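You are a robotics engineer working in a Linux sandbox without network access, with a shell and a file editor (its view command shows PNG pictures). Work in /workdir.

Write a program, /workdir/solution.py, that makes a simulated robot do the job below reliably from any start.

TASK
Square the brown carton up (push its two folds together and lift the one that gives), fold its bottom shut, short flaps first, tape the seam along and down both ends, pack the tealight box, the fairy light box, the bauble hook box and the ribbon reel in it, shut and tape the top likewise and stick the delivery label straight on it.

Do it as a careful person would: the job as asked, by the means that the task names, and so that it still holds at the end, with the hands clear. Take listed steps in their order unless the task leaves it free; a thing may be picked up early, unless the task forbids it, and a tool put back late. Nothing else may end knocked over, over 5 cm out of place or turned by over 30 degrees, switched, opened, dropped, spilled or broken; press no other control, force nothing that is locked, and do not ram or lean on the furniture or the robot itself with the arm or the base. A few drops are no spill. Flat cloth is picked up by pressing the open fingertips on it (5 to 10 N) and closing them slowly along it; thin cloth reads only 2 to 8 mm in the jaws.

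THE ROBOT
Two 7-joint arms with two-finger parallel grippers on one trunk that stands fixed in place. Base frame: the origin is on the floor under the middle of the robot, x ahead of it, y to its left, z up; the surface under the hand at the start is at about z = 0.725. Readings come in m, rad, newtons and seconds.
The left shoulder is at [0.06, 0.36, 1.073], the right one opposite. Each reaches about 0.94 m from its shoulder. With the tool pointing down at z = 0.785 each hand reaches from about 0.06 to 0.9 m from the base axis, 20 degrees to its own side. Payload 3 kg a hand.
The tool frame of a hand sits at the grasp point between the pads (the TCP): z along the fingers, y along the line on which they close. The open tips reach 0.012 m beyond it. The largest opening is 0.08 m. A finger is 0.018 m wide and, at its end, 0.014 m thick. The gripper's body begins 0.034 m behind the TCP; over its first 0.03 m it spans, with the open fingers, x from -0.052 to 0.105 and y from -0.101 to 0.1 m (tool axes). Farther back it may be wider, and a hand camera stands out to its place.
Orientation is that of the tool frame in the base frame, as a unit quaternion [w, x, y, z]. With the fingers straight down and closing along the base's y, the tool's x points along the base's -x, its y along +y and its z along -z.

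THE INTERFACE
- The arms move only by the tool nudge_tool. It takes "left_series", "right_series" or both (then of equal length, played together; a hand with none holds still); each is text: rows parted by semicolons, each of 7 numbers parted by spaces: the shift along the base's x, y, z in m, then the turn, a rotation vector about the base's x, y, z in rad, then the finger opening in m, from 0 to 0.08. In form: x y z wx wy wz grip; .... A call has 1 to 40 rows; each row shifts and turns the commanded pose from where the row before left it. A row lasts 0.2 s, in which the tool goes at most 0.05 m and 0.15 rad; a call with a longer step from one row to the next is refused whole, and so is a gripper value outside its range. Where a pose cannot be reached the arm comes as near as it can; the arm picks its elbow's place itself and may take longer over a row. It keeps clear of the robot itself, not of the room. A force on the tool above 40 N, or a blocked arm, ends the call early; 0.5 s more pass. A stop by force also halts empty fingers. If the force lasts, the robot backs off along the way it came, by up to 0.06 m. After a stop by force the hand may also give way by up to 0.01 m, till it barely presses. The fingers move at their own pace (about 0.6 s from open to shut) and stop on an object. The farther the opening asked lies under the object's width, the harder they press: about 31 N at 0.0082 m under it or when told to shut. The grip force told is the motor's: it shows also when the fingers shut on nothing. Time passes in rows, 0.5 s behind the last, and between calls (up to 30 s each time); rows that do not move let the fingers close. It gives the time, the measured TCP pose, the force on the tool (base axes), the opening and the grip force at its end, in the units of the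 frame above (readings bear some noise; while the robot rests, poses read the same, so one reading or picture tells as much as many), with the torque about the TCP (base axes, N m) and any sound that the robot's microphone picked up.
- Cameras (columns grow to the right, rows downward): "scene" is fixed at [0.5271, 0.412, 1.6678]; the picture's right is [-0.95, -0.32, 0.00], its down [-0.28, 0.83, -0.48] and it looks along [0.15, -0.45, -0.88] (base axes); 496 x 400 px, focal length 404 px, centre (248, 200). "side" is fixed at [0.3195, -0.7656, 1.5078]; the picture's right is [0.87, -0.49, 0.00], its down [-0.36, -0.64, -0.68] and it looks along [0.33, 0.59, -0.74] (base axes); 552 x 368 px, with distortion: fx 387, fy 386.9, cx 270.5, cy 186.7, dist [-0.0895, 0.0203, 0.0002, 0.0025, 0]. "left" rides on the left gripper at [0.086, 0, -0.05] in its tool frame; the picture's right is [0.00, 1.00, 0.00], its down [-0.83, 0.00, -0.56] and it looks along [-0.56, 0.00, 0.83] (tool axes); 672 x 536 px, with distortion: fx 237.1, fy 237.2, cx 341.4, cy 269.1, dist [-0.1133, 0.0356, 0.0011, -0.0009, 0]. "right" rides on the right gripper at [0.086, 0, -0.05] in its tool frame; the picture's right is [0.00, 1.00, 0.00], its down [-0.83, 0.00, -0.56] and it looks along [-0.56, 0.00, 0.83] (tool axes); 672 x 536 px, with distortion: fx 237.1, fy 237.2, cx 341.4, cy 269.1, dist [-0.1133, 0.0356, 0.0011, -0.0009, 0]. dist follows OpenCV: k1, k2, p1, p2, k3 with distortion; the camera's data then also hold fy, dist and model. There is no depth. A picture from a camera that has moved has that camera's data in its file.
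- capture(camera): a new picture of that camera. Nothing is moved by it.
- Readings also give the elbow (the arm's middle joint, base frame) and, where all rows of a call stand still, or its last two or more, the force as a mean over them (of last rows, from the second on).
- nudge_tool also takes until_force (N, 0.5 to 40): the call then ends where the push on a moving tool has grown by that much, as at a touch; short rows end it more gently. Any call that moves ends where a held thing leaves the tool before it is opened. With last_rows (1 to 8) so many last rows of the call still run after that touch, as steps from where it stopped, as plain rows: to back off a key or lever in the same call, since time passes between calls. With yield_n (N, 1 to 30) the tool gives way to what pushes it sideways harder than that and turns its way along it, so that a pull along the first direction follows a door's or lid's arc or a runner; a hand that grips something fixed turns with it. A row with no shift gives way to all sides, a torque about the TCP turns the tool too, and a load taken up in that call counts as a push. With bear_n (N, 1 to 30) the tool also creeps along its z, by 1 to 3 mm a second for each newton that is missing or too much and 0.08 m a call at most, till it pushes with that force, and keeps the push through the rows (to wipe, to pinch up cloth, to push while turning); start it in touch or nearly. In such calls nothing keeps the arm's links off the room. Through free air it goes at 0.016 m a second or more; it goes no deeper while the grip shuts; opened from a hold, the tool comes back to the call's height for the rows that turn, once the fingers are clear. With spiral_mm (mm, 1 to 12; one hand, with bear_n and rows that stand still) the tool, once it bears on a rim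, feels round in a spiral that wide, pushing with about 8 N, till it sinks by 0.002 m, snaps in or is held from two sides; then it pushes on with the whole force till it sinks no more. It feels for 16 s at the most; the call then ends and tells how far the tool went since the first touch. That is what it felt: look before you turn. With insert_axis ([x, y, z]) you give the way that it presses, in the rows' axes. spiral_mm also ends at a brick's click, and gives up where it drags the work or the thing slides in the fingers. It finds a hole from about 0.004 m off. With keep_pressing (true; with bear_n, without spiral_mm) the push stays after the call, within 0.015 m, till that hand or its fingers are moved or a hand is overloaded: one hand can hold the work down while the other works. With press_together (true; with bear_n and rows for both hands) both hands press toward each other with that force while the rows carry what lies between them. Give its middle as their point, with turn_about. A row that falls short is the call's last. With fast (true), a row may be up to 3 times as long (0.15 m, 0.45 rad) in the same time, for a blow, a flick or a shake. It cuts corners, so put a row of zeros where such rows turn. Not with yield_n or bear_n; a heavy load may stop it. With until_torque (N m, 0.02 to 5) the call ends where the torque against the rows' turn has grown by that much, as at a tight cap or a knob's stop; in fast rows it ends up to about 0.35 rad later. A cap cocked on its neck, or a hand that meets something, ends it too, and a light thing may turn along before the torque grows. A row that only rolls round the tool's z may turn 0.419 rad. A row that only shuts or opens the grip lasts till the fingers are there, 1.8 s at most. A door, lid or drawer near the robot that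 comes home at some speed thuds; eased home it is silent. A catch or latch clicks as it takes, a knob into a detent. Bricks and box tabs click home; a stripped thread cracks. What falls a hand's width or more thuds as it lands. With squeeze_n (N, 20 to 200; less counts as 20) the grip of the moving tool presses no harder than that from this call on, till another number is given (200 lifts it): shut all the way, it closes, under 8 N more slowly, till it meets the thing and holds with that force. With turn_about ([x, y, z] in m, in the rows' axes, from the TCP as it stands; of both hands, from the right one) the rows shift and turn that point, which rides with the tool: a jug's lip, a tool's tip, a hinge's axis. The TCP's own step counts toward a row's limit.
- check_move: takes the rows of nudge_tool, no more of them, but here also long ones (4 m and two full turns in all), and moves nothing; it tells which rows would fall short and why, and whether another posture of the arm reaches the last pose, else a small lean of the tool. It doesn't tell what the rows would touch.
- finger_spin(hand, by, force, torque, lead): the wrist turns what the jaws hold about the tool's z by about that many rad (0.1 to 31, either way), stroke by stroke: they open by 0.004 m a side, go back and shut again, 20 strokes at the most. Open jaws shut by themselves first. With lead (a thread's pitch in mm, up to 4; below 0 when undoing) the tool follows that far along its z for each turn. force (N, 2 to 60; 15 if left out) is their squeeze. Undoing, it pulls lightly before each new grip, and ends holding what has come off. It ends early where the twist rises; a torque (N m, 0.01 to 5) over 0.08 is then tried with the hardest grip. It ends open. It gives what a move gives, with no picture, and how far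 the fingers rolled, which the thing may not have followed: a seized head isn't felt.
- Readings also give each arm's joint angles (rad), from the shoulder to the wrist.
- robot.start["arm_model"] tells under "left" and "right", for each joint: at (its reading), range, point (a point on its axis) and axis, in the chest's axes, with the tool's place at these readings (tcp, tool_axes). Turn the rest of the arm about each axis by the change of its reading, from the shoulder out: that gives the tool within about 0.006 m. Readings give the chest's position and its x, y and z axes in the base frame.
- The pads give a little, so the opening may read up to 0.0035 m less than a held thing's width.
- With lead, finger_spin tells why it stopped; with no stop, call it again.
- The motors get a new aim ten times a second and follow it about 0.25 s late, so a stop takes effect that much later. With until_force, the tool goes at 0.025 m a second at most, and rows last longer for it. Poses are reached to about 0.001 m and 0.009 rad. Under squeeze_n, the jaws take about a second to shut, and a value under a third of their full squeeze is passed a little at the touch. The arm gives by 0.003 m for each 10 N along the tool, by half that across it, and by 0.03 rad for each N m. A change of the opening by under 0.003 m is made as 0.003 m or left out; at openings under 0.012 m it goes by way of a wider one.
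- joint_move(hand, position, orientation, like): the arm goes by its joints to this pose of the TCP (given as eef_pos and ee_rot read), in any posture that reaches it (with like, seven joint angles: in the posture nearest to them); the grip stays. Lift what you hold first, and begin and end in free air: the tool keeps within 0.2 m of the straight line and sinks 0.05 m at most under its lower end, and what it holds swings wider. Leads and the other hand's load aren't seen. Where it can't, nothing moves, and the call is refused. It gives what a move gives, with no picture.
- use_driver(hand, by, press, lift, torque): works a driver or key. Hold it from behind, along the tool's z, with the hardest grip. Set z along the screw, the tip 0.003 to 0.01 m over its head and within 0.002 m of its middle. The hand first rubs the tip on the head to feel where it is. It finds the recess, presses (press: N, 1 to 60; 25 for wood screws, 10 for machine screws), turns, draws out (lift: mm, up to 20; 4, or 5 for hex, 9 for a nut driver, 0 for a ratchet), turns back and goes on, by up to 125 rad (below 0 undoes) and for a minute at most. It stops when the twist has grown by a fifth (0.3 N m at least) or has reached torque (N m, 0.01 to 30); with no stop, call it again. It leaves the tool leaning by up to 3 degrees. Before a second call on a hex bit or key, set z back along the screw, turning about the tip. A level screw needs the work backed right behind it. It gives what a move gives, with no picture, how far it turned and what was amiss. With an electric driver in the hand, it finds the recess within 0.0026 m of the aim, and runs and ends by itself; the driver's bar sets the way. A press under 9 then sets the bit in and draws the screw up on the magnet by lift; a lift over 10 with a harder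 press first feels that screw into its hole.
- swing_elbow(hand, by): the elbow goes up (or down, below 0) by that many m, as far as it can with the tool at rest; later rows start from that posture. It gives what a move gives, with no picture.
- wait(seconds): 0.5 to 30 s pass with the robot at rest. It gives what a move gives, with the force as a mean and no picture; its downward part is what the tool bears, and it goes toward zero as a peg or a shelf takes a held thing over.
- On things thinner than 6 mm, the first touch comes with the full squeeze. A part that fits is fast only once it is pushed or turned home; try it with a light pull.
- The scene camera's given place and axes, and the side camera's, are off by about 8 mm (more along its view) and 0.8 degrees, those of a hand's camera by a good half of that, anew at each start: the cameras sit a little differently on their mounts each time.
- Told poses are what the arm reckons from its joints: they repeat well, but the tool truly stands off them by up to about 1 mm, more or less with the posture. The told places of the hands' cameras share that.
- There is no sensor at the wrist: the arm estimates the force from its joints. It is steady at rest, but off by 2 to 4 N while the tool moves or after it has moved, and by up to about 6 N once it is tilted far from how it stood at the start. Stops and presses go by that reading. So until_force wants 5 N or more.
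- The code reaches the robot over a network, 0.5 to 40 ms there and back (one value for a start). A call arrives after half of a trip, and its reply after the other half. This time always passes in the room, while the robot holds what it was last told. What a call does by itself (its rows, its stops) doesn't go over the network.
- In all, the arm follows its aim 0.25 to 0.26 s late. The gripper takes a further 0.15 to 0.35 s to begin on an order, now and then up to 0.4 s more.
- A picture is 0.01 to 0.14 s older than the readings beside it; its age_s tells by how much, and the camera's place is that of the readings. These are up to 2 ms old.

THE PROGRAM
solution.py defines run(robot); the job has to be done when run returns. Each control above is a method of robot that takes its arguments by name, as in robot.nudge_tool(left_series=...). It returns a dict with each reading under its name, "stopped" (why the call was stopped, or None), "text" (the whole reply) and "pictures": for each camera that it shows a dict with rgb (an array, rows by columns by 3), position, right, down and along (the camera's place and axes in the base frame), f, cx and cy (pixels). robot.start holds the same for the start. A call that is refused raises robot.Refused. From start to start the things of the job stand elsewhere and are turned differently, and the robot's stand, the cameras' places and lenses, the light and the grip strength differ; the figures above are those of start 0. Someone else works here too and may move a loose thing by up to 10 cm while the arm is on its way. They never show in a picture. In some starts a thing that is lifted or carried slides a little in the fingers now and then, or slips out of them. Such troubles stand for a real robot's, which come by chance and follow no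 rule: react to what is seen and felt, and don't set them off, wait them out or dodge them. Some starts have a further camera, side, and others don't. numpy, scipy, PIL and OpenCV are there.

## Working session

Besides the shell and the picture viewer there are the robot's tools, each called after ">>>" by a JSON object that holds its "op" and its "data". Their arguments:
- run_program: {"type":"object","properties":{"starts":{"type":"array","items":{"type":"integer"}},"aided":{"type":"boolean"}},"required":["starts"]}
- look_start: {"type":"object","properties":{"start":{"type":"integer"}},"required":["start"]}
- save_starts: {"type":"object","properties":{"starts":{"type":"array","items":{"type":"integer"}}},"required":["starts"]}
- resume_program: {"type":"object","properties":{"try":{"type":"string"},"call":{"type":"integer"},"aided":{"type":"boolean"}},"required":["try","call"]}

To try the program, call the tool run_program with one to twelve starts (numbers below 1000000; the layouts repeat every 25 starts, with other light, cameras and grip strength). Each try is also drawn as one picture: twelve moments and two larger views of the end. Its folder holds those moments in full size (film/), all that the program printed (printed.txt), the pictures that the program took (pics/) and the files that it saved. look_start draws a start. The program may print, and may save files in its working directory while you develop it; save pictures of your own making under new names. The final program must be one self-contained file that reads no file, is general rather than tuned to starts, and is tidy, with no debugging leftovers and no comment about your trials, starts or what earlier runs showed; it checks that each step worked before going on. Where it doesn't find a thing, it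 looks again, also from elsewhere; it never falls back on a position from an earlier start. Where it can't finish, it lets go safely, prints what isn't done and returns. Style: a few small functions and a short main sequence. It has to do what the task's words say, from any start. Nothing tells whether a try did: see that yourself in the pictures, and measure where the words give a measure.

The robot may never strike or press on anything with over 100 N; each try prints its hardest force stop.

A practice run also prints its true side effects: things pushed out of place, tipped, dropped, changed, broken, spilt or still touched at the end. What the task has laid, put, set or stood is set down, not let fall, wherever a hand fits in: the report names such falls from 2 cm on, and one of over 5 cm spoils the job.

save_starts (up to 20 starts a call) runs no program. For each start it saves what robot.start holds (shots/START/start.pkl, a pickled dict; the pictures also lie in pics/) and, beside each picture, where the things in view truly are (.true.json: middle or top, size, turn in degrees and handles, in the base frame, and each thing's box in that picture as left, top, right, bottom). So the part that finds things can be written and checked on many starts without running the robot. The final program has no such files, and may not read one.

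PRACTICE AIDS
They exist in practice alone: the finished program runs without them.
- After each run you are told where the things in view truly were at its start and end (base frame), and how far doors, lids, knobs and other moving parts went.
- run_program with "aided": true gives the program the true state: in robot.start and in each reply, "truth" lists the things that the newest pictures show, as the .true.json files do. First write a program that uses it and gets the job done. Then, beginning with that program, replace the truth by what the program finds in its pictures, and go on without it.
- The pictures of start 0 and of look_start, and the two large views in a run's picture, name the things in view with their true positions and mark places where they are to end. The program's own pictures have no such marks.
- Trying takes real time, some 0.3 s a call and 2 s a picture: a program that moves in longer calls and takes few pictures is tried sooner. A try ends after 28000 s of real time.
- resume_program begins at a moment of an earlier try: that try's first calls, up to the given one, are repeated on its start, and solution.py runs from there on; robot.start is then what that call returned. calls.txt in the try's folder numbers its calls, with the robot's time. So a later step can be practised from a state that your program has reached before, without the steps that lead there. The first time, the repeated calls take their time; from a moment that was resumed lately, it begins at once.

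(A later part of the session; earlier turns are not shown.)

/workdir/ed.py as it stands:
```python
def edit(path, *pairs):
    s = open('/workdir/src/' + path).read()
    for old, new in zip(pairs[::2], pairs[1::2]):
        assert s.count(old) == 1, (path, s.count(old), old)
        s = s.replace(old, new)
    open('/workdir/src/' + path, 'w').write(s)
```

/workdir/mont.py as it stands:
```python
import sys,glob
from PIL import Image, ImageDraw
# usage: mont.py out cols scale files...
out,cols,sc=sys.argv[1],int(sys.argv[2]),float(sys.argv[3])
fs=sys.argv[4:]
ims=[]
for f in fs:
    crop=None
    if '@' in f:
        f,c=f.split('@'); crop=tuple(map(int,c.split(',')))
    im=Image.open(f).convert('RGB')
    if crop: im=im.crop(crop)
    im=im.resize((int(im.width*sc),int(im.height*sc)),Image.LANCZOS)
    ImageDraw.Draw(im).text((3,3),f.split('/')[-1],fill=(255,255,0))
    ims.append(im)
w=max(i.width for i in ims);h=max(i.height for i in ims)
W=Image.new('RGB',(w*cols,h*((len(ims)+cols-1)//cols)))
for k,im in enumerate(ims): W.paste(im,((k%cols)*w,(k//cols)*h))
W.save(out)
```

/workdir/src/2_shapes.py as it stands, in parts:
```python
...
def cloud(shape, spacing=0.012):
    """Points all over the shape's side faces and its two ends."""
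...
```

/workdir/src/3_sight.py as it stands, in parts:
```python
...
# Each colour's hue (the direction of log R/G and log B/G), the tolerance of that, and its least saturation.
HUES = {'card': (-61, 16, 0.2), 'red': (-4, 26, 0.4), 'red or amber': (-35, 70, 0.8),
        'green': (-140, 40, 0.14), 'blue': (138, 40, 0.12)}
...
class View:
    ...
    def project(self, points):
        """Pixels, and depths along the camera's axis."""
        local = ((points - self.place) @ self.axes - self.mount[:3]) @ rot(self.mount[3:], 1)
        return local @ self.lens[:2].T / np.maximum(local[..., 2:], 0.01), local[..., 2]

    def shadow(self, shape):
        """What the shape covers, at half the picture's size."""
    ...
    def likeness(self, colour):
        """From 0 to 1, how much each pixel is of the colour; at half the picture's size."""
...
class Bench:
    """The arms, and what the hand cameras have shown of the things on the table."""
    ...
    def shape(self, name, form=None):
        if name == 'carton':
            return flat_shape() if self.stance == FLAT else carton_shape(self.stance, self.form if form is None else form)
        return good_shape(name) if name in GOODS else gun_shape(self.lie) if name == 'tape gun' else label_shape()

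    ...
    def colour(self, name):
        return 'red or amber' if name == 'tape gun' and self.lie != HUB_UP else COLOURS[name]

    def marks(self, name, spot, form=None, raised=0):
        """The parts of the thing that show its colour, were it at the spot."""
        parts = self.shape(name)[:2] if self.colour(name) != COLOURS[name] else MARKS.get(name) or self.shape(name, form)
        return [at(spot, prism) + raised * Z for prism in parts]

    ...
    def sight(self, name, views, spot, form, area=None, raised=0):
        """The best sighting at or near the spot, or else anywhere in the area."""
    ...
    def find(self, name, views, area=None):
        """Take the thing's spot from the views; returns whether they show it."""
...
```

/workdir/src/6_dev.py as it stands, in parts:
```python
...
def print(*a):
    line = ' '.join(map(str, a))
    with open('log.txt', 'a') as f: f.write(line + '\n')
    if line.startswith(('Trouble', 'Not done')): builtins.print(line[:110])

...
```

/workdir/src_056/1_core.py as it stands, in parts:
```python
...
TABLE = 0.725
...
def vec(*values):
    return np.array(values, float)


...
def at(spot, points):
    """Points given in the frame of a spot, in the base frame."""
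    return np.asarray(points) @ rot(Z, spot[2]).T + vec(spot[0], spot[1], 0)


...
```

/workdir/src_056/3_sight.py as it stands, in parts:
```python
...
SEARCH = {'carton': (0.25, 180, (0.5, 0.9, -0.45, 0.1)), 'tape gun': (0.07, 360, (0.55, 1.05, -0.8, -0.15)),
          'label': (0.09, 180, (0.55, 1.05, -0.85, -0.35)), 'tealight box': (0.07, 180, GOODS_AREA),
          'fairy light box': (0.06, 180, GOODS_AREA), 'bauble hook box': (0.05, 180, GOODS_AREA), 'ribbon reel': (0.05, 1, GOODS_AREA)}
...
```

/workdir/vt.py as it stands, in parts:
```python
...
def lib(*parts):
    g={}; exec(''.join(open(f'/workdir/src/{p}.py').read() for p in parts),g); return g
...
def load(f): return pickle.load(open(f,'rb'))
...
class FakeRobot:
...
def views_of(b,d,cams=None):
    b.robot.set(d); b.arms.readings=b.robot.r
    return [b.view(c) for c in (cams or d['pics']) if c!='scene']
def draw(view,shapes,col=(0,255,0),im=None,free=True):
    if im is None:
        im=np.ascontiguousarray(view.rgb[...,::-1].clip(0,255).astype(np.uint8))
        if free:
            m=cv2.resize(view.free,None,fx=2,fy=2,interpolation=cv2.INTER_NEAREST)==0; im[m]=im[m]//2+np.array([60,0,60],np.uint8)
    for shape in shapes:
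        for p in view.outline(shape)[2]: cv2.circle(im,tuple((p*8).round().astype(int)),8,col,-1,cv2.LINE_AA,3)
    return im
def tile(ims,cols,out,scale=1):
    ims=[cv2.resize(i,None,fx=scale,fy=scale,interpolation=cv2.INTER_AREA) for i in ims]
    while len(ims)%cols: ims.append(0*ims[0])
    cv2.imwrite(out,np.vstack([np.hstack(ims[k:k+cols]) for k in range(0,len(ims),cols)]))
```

```bash
cd /workdir && cat src/5_main.py src/6_dev.py mk.sh tlie.py
```

```text
# ---------------------------------------------------------------- the job

TRIES = 5
JOB = [('find the things', survey),
       ('square the carton up', square_up),
       ('stand it bottom up', stand, BOTTOM_UP),
       ('fold the bottom shut', shut_flaps),
       ('tape the bottom', tape),
       ('stand the carton upright', stand, UPRIGHT),
       ('open the top', open_flaps),
       *[(f'pack the {name}', pack, name) for name in GOODS],
       ('fold the top shut', shut_flaps),
       ('tape the top', tape),
       ('stick the label on', stick_label)]


def back_off(arms, hand):
    """Take the hand off whatever it touches and raise it."""
    pose = arms.goal[hand]
    if hand not in arms.held:
        arms.let_go(hand, max(pose.grip, 0.01))
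        arms.shift(hand, -0.04 * pose.R[:, 2], step=0.02)
    arms.shift(hand, max(0, 1.06 - arms.goal[hand].p[2]) * Z, step=0.03)


def withdraw(bench):
    """Back the hands off, put down a good or the gun that they still hold, and park them."""
    arms = bench.arms
    arms.wait(1)
    arms.settle(*SIDE)
    arms.held = {hand: held for hand, held in arms.held.items() if held[0] == 'label' or arms.width(hand) > 0.012}
    for hand in SIDE:
        if arms.goal[hand].p[2] < 1.06:
            with suppress(Trouble):
                back_off(arms, hand)
    for hand, (name, _) in list(arms.held.items()):
        park(bench, *SIDE.keys() - {hand})
        if name in GOODS:
            set_down(bench, hand, bench.spot[name])
        elif name == 'tape gun':
            put_gun_back(bench)
    park(bench, *SIDE)


def attempt(bench, step, *arguments):
    """Do a step, starting it afresh from a new survey after any trouble. Returns whether it got done."""
    for count in range(TRIES):
        try:
            if count:
                withdraw(bench)
                survey(bench)
            for hand in SIDE:
                if bench.arms.tangled(hand):
                    park(bench, hand)
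            step(bench, *arguments)
            return True
        except (Trouble, bench.robot.Refused) as trouble:
            print(f'Trouble: {trouble}')
            print('  ', [f'{t.name}:{t.lineno}' for t in __import__('traceback').extract_tb(trouble.__traceback__)], bench.arms.readings['time']) #D
    return False


def run(robot):
    bench = Bench(robot)
    for index, (title, step, *arguments) in enumerate(JOB):
        if not attempt(bench, step, *arguments):
            with suppress(Trouble, robot.Refused):
                withdraw(bench)
            print('Not done:', '; '.join(title for title, *_ in JOB[index:]))
            return
        print('Done:', title)




import base64, pickle, traceback, builtins
RESUME = None
STOP = None
class Counting:
    def __init__(s, robot): s.robot, s.n, s.start, s.Refused, s.bench, s.k = robot, 0, robot.start, robot.Refused, None, 0
    def __getattr__(s, k):
        def f(**a):
            s.n += 1; r = getattr(s.robot, k)(**a)
            if k == 'capture':
                b = s.bench; s.k += 1; tag = '_'.join([f.name for f in traceback.extract_stack() if f.filename == __file__ and f.name not in ('f', 'view', 'look', 'run', 'attempt', '<listcomp>')][-2:])
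                pickle.dump({'pics': {a['camera']: dict(r['pictures'][a['camera']])}, 'truth': {t['name']: t for t in r.get('truth') or []}, 'tag': tag, 'call': s.n, 'state': state(b),
                             'readings': {k: v for k, v in b.arms.readings.items() if k.startswith(('left_', 'right_'))}}, open(f'look{s.k:03d}_{tag}.pkl', 'wb'))
            return r
        return f

def off(arms):
    m, g = arms.pose('right'), arms.goal['right']
    return (1000 * (m.p - g.p)).round(1), (1000 * (m.p + m.R @ NOSE - g.p - g.R @ NOSE)).round(1)

def state(b):
    d = {n: v for n, v in b.__dict__.items() if n not in ('robot', 'arms')}
    d['held'] = {h: (n, tuple(g)) for h, (n, g) in b.arms.held.items()}; return d

def print(*a):
    line = ' '.join(map(str, a))
    with open('log.txt', 'a') as f: f.write(line + '\n')
    if line.startswith(('Trouble', 'Not done')): builtins.print(line[:110])

def run(robot):
    np.set_printoptions(suppress=True, linewidth=200)
    robot = Counting(robot); first = 0
    if RESUME and 'left_eef_pos' not in robot.start: robot.start = robot.wait(seconds=0.5)
    bench = robot.bench = Bench(robot)
    if RESUME:
        sts = [pickle.loads(base64.b64decode(r)) for r in RESUME]
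        st = min(sts, key=lambda st: sum(np.linalg.norm(st['goal'][h][0] - robot.start[h + '_eef_pos']) for h in SIDE) + abs(st['time'] - robot.start['time']))
        bench.arms.held = {h: (n, Pose(*g)) for h, (n, g) in st.pop('held').items()}; first = st.pop('index'); robot.n += st.pop('calls'); st.pop('time')
        bench.arms.goal = {h: Pose(*g) for h, g in st.pop('goal').items()}; bench.__dict__.update(st); bench.arms.settle(*SIDE)
        if bench.home is None: bench.home = bench.spot.get('tape gun')
    for k, (title, f, *a) in list(enumerate(JOB))[first:STOP]:
        pickle.dump(dict(state(bench), index=k, calls=robot.n, time=bench.arms.readings['time'], goal={h: tuple(g) for h, g in bench.arms.goal.items()}), open(f'stage{k:02d}.pkl', 'wb'))
        print(f'== {k} {title} call {robot.n} t={bench.arms.readings["time"]}')
        if not attempt(bench, f, *a):
            with suppress(Trouble, robot.Refused): withdraw(bench)
            print('Not done', title); return
    print(f'== end call {robot.n} t={bench.arms.readings["time"]}')
#!/bin/bash
# mk.sh final | dev [run:stage,run:stage...|- [stop]]
cd /workdir
if [ "$1" = final ]; then cat src/[1-5]_*.py | grep -v '#D$' | python3 -c "import sys; print(sys.stdin.read().rstrip())" > solution.py; else cat src/[1-6]_*.py > solution.py; fi
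python3 - "$@" <<'P'
import sys,base64,pickle,glob
a=sys.argv[1:]; s=open('/workdir/solution.py').read()
if len(a)>1 and a[1]!='-':
    L=[]
    for item in a[1].split(','):
        r,k=item.split(':'); r=r.replace('_','_start')
        f=glob.glob(f'/workdir/runs/{r}{"" if "_" in r else "*"}/stage{int(k):02d}.pkl')[0]; b=open(f,'rb').read(); L.append(base64.b64encode(b)); print('resume',f.split('/')[-2],'call',pickle.loads(b)['calls'])
    s=s.replace('RESUME = None','RESUME = '+repr(L))
if len(a)>2: s=s.replace('STOP = None','STOP = '+a[2])
open('/workdir/solution.py','w').write(s)
P
python3 -m py_compile solution.py && wc -l solution.py
from vt import *
g=lib('1_core','2_shapes','3_sight'); globals().update({k:v for k,v in g.items() if not k.startswith('__')})
ims=[]
for arg in sys.argv[1:]:
    run,a,n=arg.split(':'); L=[load(glob.glob(f'runs/{run}/look{k:03d}*')[0]) for k in range(int(a),int(a)+int(n))]
    b=Bench(FakeRobot(L[0])); st=dict(L[0]['state']); st.pop('held'); b.__dict__.update(st)
    views=[v for d in L for v in views_of(b,d)]
    t=time.time(); print(arg, b.find('tape gun',views,SEARCH['tape gun'][2]), b.lie, round(time.time()-t))
    for v in views[1:8:2]:
        im=draw(v,[b.marks('tape gun',b.spot['tape gun'])]); m=cv2.resize(v.likeness('red or amber'),None,fx=2,fy=2); im[...,0]=np.maximum(im[...,0],(m*160).astype(np.uint8)); ims.append(im)
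tile(ims,4,'/tmp/a.png',0.6)
```

```bash
cd /workdir && cat vt.py lk.py && cat > tlie.py <<'E'
from vt import *
g=lib('1_core','2_shapes','3_sight'); globals().update({k:v for k,v in g.items() if not k.startswith('__')})
ims=[]
for arg in sys.argv[1:]:
    run,a,n=arg.split(':'); L=[load(glob.glob(f'runs/{run}/look{k:03d}*')[0]) for k in range(int(a),int(a)+int(n))]
    b=Bench(FakeRobot(L[0])); st=dict(L[0]['state']); st.pop('held'); b.__dict__.update(st)
    if b.home is None: b.home=vec(0.7,-0.5,0)
    views=[v for d in L for v in views_of(b,d)]
    t=time.time(); ok=b.find('tape gun',views,SEARCH['tape gun'][2]); print(arg, ok, b.lie, round(time.time()-t))
    s=b.sight('tape gun',views,None,b.form,SEARCH['tape gun'][2])
    for v in views[1:8:2]:
        c=v.project(vec(*s.spot[:2],TABLE+0.03))[0]; x0=int(np.clip(c[0]-120,0,672-240)); y0=int(np.clip(c[1]-100,0,536-200))
        im=draw(v,[b.marks('tape gun',s.spot)]); m=cv2.resize(v.likeness(b.colour('tape gun')),None,fx=2,fy=2); mm=(np.dstack([m,m,m])*255).astype(np.uint8)
        ims.append(np.vstack([im[y0:y0+200,x0:x0+240],mm[y0:y0+200,x0:x0+240]]))
tile(ims,4,'/tmp/a.png',1.4)
E
python3 tlie.py 056_start103:144:8 056_start134:76:8 2>&1 | tail -20
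```

```text
"""vision test helpers"""
import pickle,glob,numpy as np,cv2,sys,time
np.set_printoptions(suppress=True,linewidth=200,precision=4)
def lib(*parts):
    g={}; exec(''.join(open(f'/workdir/src/{p}.py').read() for p in parts),g); return g
def looks(run,tag='*'): return sorted(glob.glob(f'/workdir/runs/{run}/look*_{tag}.pkl'))
def load(f): return pickle.load(open(f,'rb'))
RUNS=[d.split('/')[-1] for d in sorted(glob.glob('/workdir/runs/0[45]*')) if len(glob.glob(d+'/look*survey.pkl'))>=4]
def true_spot(name,T,stance=None):
    """exact-ish spot from truth (None if not listed)"""
    if name!='carton':
        t=T.get({'tape gun':'red tape gun','label':'delivery label'}.get(name,name))
        if not t: return None
        s=np.array([*t['centre'][:2],t['yaw']+(90 if name=='label' else 0)]); a=np.radians(s[2])
        if name=='tape gun': s[:2]+=(.0344*np.cos(a)-.0084*np.sin(a),.0344*np.sin(a)+.0084*np.cos(a))
        return s
    b,f=T.get('brown carton back wall'),T.get('brown carton')
    if stance is None:
        if not b: return None
        yaw=f['yaw']+90 if f else np.degrees(np.arctan2(-b['axis'][1],-b['axis'][0])); a=np.radians(yaw)
        return np.array([b['centre'][0]-.075*np.sin(a),b['centre'][1]+.075*np.cos(a),yaw])
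    if not(b and f): return None
    c=(np.array(f['centre'])+b['centre'])/2; d=np.array(f['centre'])-b['centre']
    yaw=(np.degrees(np.arctan2(d[1],d[0]))+45)%90-45
    if stance in(1,3): yaw=(f['yaw']+45)%90-45
    return np.array([c[0],c[1],yaw])
class FakeRobot:
    def __init__(s,d): s.set(d); s.start=s.r
    def set(s,d):
        s.d=d; s.r=dict(d.get('readings') or {})
    def capture(s,camera): return {'pictures':{camera:s.d['pics'][camera]}}
def views_of(b,d,cams=None):
    b.robot.set(d); b.arms.readings=b.robot.r
    return [b.view(c) for c in (cams or d['pics']) if c!='scene']
def draw(view,shapes,col=(0,255,0),im=None,free=True):
    if im is None:
        im=np.ascontiguousarray(view.rgb[...,::-1].clip(0,255).astype(np.uint8))
        if free:
            m=cv2.resize(view.free,None,fx=2,fy=2,interpolation=cv2.INTER_NEAREST)==0; im[m]=im[m]//2+np.array([60,0,60],np.uint8)
    for shape in shapes:
        for p in view.outline(shape)[2]: cv2.circle(im,tuple((p*8).round().astype(int)),8,col,-1,cv2.LINE_AA,3)
    return im
def tile(ims,cols,out,scale=1):
    ims=[cv2.resize(i,None,fx=scale,fy=scale,interpolation=cv2.INTER_AREA) for i in ims]
    while len(ims)%cols: ims.append(0*ims[0])
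    cv2.imwrite(out,np.vstack([np.hstack(ims[k:k+cols]) for k in range(0,len(ims),cols)]))
"""lk.py out cols scale run:idx[:cam][@crop]... montage of look pickles"""
import sys,glob,pickle,cv2,os,subprocess
fs=[]
for a in sys.argv[4:]:
    crop=''
    if '@' in a: a,crop=a.split('@'); crop='@'+crop
    r,i,*c=a.split(':'); L=sorted(glob.glob(f'runs/{r.replace("_","_start")}{"" if "_" in r else "*"}/look*.pkl')); f=L[int(i)] if i.startswith('-') else [x for x in L if f'look{int(i):03d}' in x][0]
    d=pickle.load(open(f,'rb'))
    for cam in c or d['pics']:
        o=f'/tmp/{r}_{os.path.basename(f)[4:-4]}_{cam}.png'; cv2.imwrite(o,d['pics'][cam]['rgb'][...,::-1]); fs.append(o+crop)
subprocess.run(['python3','mont.py',*sys.argv[1:4],*fs])
   sight tape gun 8 0.31 [   0.9935   -0.3522 -193.9737] 
   sight tape gun 8 0.28 [   0.9165   -0.3468 -176.346 ] 
   sight tape gun 8 0.48 [   0.886    -0.3486 -185.5691] 
   sight tape gun 8 0.41 [   0.8915   -0.3467 -185.6691] 
   sight tape gun 8 0.48 [   0.886    -0.3486 -185.5691] 
056_start103:144:8 False 2 4
   sight tape gun 8 0.48 [   0.886    -0.3486 -185.5691] 
   sight tape gun 8 0.67 [  0.9633  -0.4523 -87.901 ] 
   sight tape gun 8 0.56 [  0.9434  -0.4563 -74.9147] 
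   sight tape gun 8 0.25 [  0.9305  -0.4671 161.4368] 
   sight tape gun 8 0.48 [  0.8793  -0.2188 121.1797] 
   sight tape gun 8 0.67 [  0.9633  -0.4523 -87.901 ] 
056_start134:76:8 False 0 3
   sight tape gun 8 0.67 [  0.9633  -0.4523 -87.901 ] 
```

View /tmp/a.png

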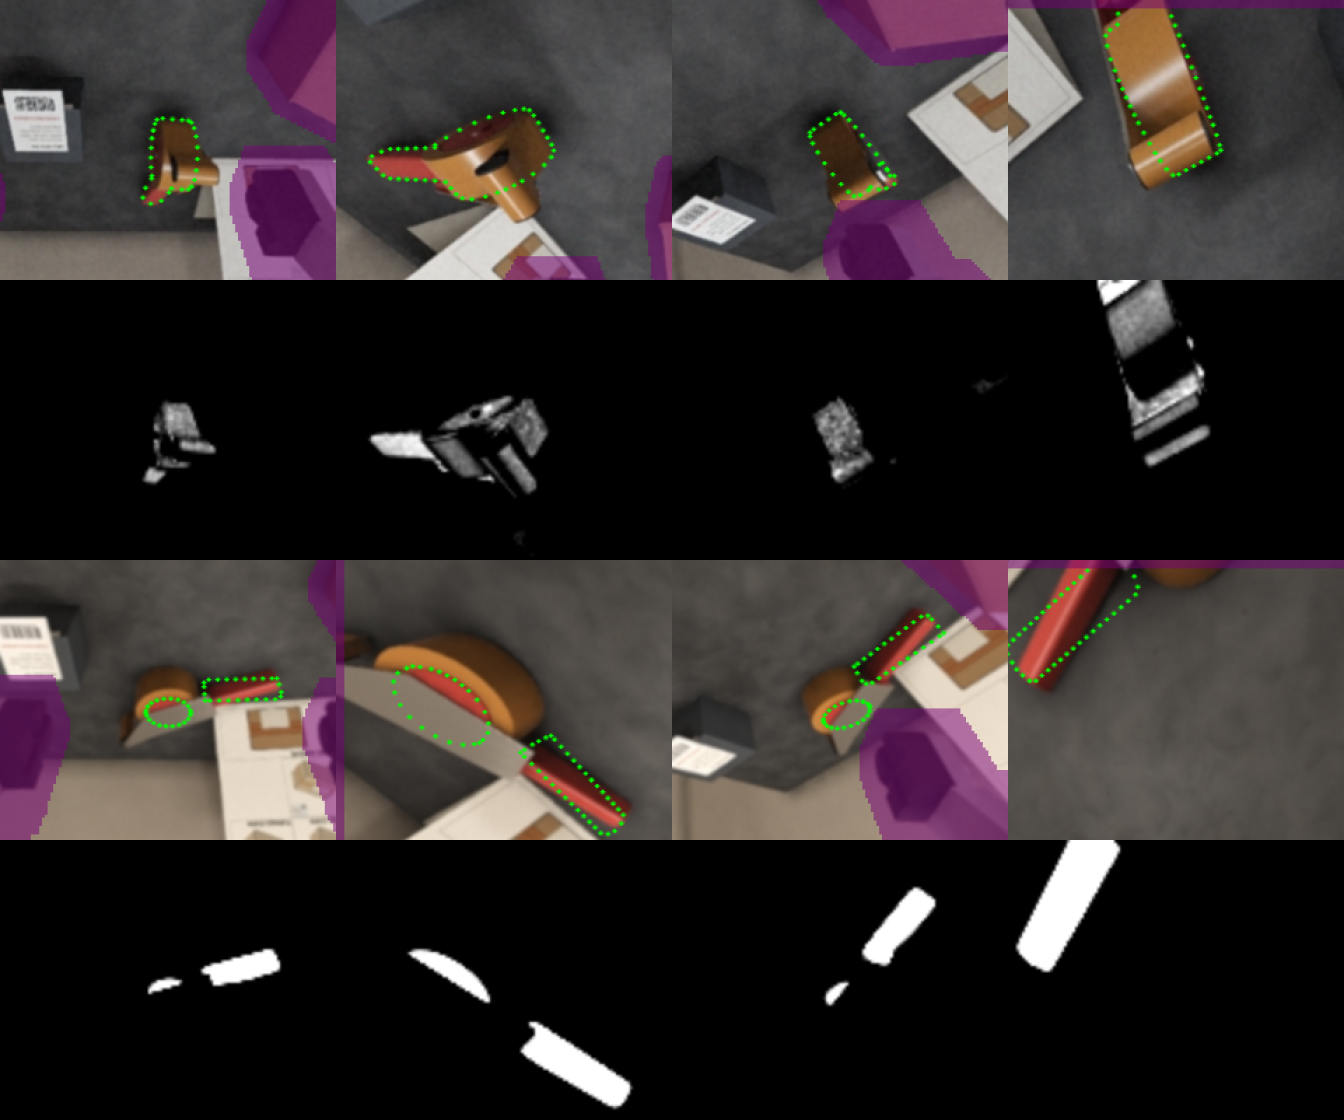

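```bash
cd /workdir && cat > /tmp/tone.py <<'E'
import sys; sys.path.insert(0,'/workdir')
from vt import *
g=lib('1_core','2_shapes','3_sight'); globals().update({k:v for k,v in g.items() if not k.startswith('__')})
for run,a,spot in (('056_start103',144,(0.886,-0.349)),('056_start134',76,(0.96,-0.45)),('056_start124',68,(0.89,-0.31))):
    L=[load(glob.glob(f'runs/{run}/look{k:03d}*')[0]) for k in range(a,a+8)]
    b=Bench(FakeRobot(L[0])); st=dict(L[0]['state']); st.pop('held'); b.__dict__.update(st)
    views=[v for d in L for v in views_of(b,d)]
    v=views[3]; print(run, v.grey)
    tone=np.log((v.rgb+4)/(v.grey+4)); red,blue=tone[...,0]-tone[...,1],tone[...,2]-tone[...,1]; sat=np.hypot(red,blue); hue=np.degrees(np.arctan2(blue,red)); lum=tone.mean(axis=2)
    c=v.project(vec(*spot,TABLE+0.03))[0].astype(int); m=np.zeros(sat.shape,bool); m[max(0,c[1]-70):c[1]+70,max(0,c[0]-70):c[0]+70]=1
    am=m&(hue<-35)&(hue>-80)&(sat>0.25)
    print(' amber sat',np.percentile(sat[am],[5,25,50,75,95]),'hue',np.percentile(hue[am],[5,25,50,75,95]))
    P=v.project(np.concatenate([at(b.spot['carton'],cloud(b.shape('carton')))]))[0]
    v=views[2]; tone=np.log((v.rgb+4)/(v.grey+4)); red,blue=tone[...,0]-tone[...,1],tone[...,2]-tone[...,1]; sat=np.hypot(red,blue); hue=np.degrees(np.arctan2(blue,red))
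    s=cv2.resize(v.shadow(b.marks('carton',b.spot['carton']))&v.free,None,fx=2,fy=2)>0
    print(' card sat',np.percentile(sat[s],[5,25,50,75,95]),'hue',np.percentile(hue[s],[5,25,50,75,95]))
E
python3 /tmp/tone.py; cat guns.json | head -c 1500; ls runs | tail -20; cat runs/056_start134/log.txt | grep -n -i -A3 'trouble' | head -40
```

```text
056_start103 [77.4142 77.2254 78.4693]
 amber sat [0.3135 0.5269 0.6545 0.7219 0.7719] hue [-60.6901 -57.8083 -54.9115 -50.7692 -41.2004]
 card sat [0.242  0.3223 0.3354 0.3704 0.4247] hue [-62.4709 -60.7997 -58.597  -54.8206 -48.6045]
056_start134 [85.8575 81.5301 76.1986]
 amber sat [0.3762 0.6628 0.7211 0.7498 0.8104] hue [-59.923  -58.3452 -55.463  -52.6334 -43.1347]
 card sat [0.2669 0.3376 0.364  0.3876 0.4155] hue [-59.7827 -58.1335 -53.9781 -52.8467 -50.8651]
056_start124 [70.745  69.8116 68.5186]
 amber sat [0.3416 0.6081 0.6938 0.7463 0.8171] hue [-61.0968 -58.5874 -55.9991 -52.5229 -44.3638]
 card sat [0.283  0.3371 0.3619 0.3904 0.4462] hue [-61.1335 -59.0907 -56.5601 -54.1504 -50.6121]
{"18": [0.7585369893752757, -0.4716338069855099, 5.0], "5": [0.8034187420112178, -0.39475411756295503, 10.0], "7": [0.8039021577083886, -0.4230200846746154, -4.0], "0": [0.8773947356681121, -0.39093572231796697, -12.0], "1": [0.7906624294101348, -0.39632207234161687, 9.0], "3": [0.7585369893752757, -0.3716338069855099, 5.0], "10": [0.7585369893752757, -0.4716338069855099, 5.0], "12": [0.7666624294101347, -0.39632207234161687, 9.0], "13": [0.7959132339631166, -0.4278111550133043, 3.0], "17": [0.8610858886771559, -0.42440457436647355, 2.0], "19": [0.8898961675166455, -0.47489419354954454, 8.0], "2": [0.8850895922921169, -0.46124179521531383, -6.0], "21": [0.7382361975596631, -0.4593701625615427, 26.0], "22": [0.7914, -0.47059999999999996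, 0.0], "23": [0.8187520485514154, -0.4054434767140133, 16.0], "4": [0.7599021577083885, -0.47202008467461537, -4.0], "6": [0.7739132339631166, -0.4668111550133043, 3.0], "8": [0.8235369893752758, -0.4546338069855099, 5.0], "9": [0.7585, -0.4721, 4.8761], "11": [0.7589, -0.4214, 5.0007], "14": [0.8549, -0.4316, 1.5852], "15": [0.7899, -0.4438, -6.366], "16": [0.7328, -0.4447, 1.5985], "20": [0.7995, -0.4471, -0.6695], "24": [0.8724, -0.4277, 3.1206]}052_start19
053_start2
054_start2
055_start101
055_start109
055_start111
055_start114
056_start103
056_start105
056_start107
056_start115
056_start116
056_start120
056_start124
056_start126
056_start134
056_start139
057_start107
058_start107
059_start107
56:Trouble: stopped in row 27 (right hand): the held thing left the tool; the commanded pose is now the measured one
57-   ['attempt:1507', 'tape:1185', 'run_tape:1138', 'move:179', 'require:33'] 269.0
58-   sight carton 8 1.62 [ 0.647  -0.1394 -6.9109] [ 0. 89. 89. 51. 49.]
59-   sight carton 8 0 True [0. 0. 0. 0. 0.]
--
70:Trouble: the tape gun is not found
71-   ['attempt:1507', 'tape:1184', 'take_gun:1084', 'approach:773', 'require:33'] 303.3
72-   sight carton 8 1.62 [ 0.6471 -0.1394 -6.9063] [ 0. 89. 89. 51. 48.]
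73-   sight carton 8 0 True [0. 0. 0. 0. 0.]
--
84:Trouble: the tape gun is not found
85-   ['attempt:1507', 'tape:1184', 'take_gun:1084', 'approach:773', 'require:33'] 339.6
86-   sight carton 8 1.63 [ 0.6469 -0.1394 -6.8012] [ 0. 89. 89. 51. 48.]
87-   sight carton 8 0 True [0. 0. 0. 0. 0.]
--
98:Trouble: the tape gun is not found
99-   ['attempt:1507', 'tape:1184', 'take_gun:1084', 'approach:773', 'require:33'] 372.7
100-   sight carton 8 1.63 [ 0.647  -0.1394 -6.8617] [ 0. 89. 89. 51. 50.]
101-   sight carton 8 0 True [0. 0. 0. 0. 0.]
--
112:Trouble: the tape gun is not found
113-   ['attempt:1507', 'tape:1184', 'take_gun:1084', 'approach:773', 'require:33'] 408.8
114-   untangle right [0.829, 0.363, -1.182, 1.885, 0.372, 1.143, -0.489]
115-Not done tape the bottom
```

```bash
cd /workdir && python3 - <<'E'
from ed import edit
edit('3_sight.py', "'red or amber': (-35, 70, 0.8)", "'red or amber': (-35, 60, 0.5)")
E
python3 tlie.py 056_start103:144:8 056_start134:76:8 056_start124:68:8 2>&1 | tail -30
```

```text
   sight tape gun 8 0.31 [   0.9935   -0.3522 -193.9737] 
   sight tape gun 8 0.5 [   0.9035   -0.3323 -182.1002] 
   sight tape gun 8 1.0 [   0.887    -0.3493 -185.4256] 
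   sight tape gun 8 0.81 [   0.8829   -0.3474 -184.578 ] 
   sight tape gun 8 1.0 [   0.887    -0.3493 -185.4256] 
056_start103:144:8 True 2 4
   sight tape gun 8 1.0 [   0.887    -0.3493 -185.4256] 
   sight tape gun 8 0.67 [  0.9633  -0.4523 -87.901 ] 
   sight tape gun 8 1.14 [  0.9581  -0.4552 -68.2824] 
   sight tape gun 8 0.6 [  0.931   -0.4604 140.6409] 
   sight tape gun 8 0.52 [  0.9249  -0.458  144.1345] 
   sight tape gun 8 1.14 [  0.9581  -0.4552 -68.2824] 
056_start134:76:8 True 1 4
   sight tape gun 8 1.14 [  0.9581  -0.4552 -68.2824] 
   sight tape gun 8 1.65 [  0.8905  -0.3094 159.1083] 
   sight tape gun 8 1.66 [  0.8906  -0.3095 159.1461] 
056_start124:68:8 True 0 1
   sight tape gun 8 1.65 [  0.8905  -0.3094 159.1083] 
```

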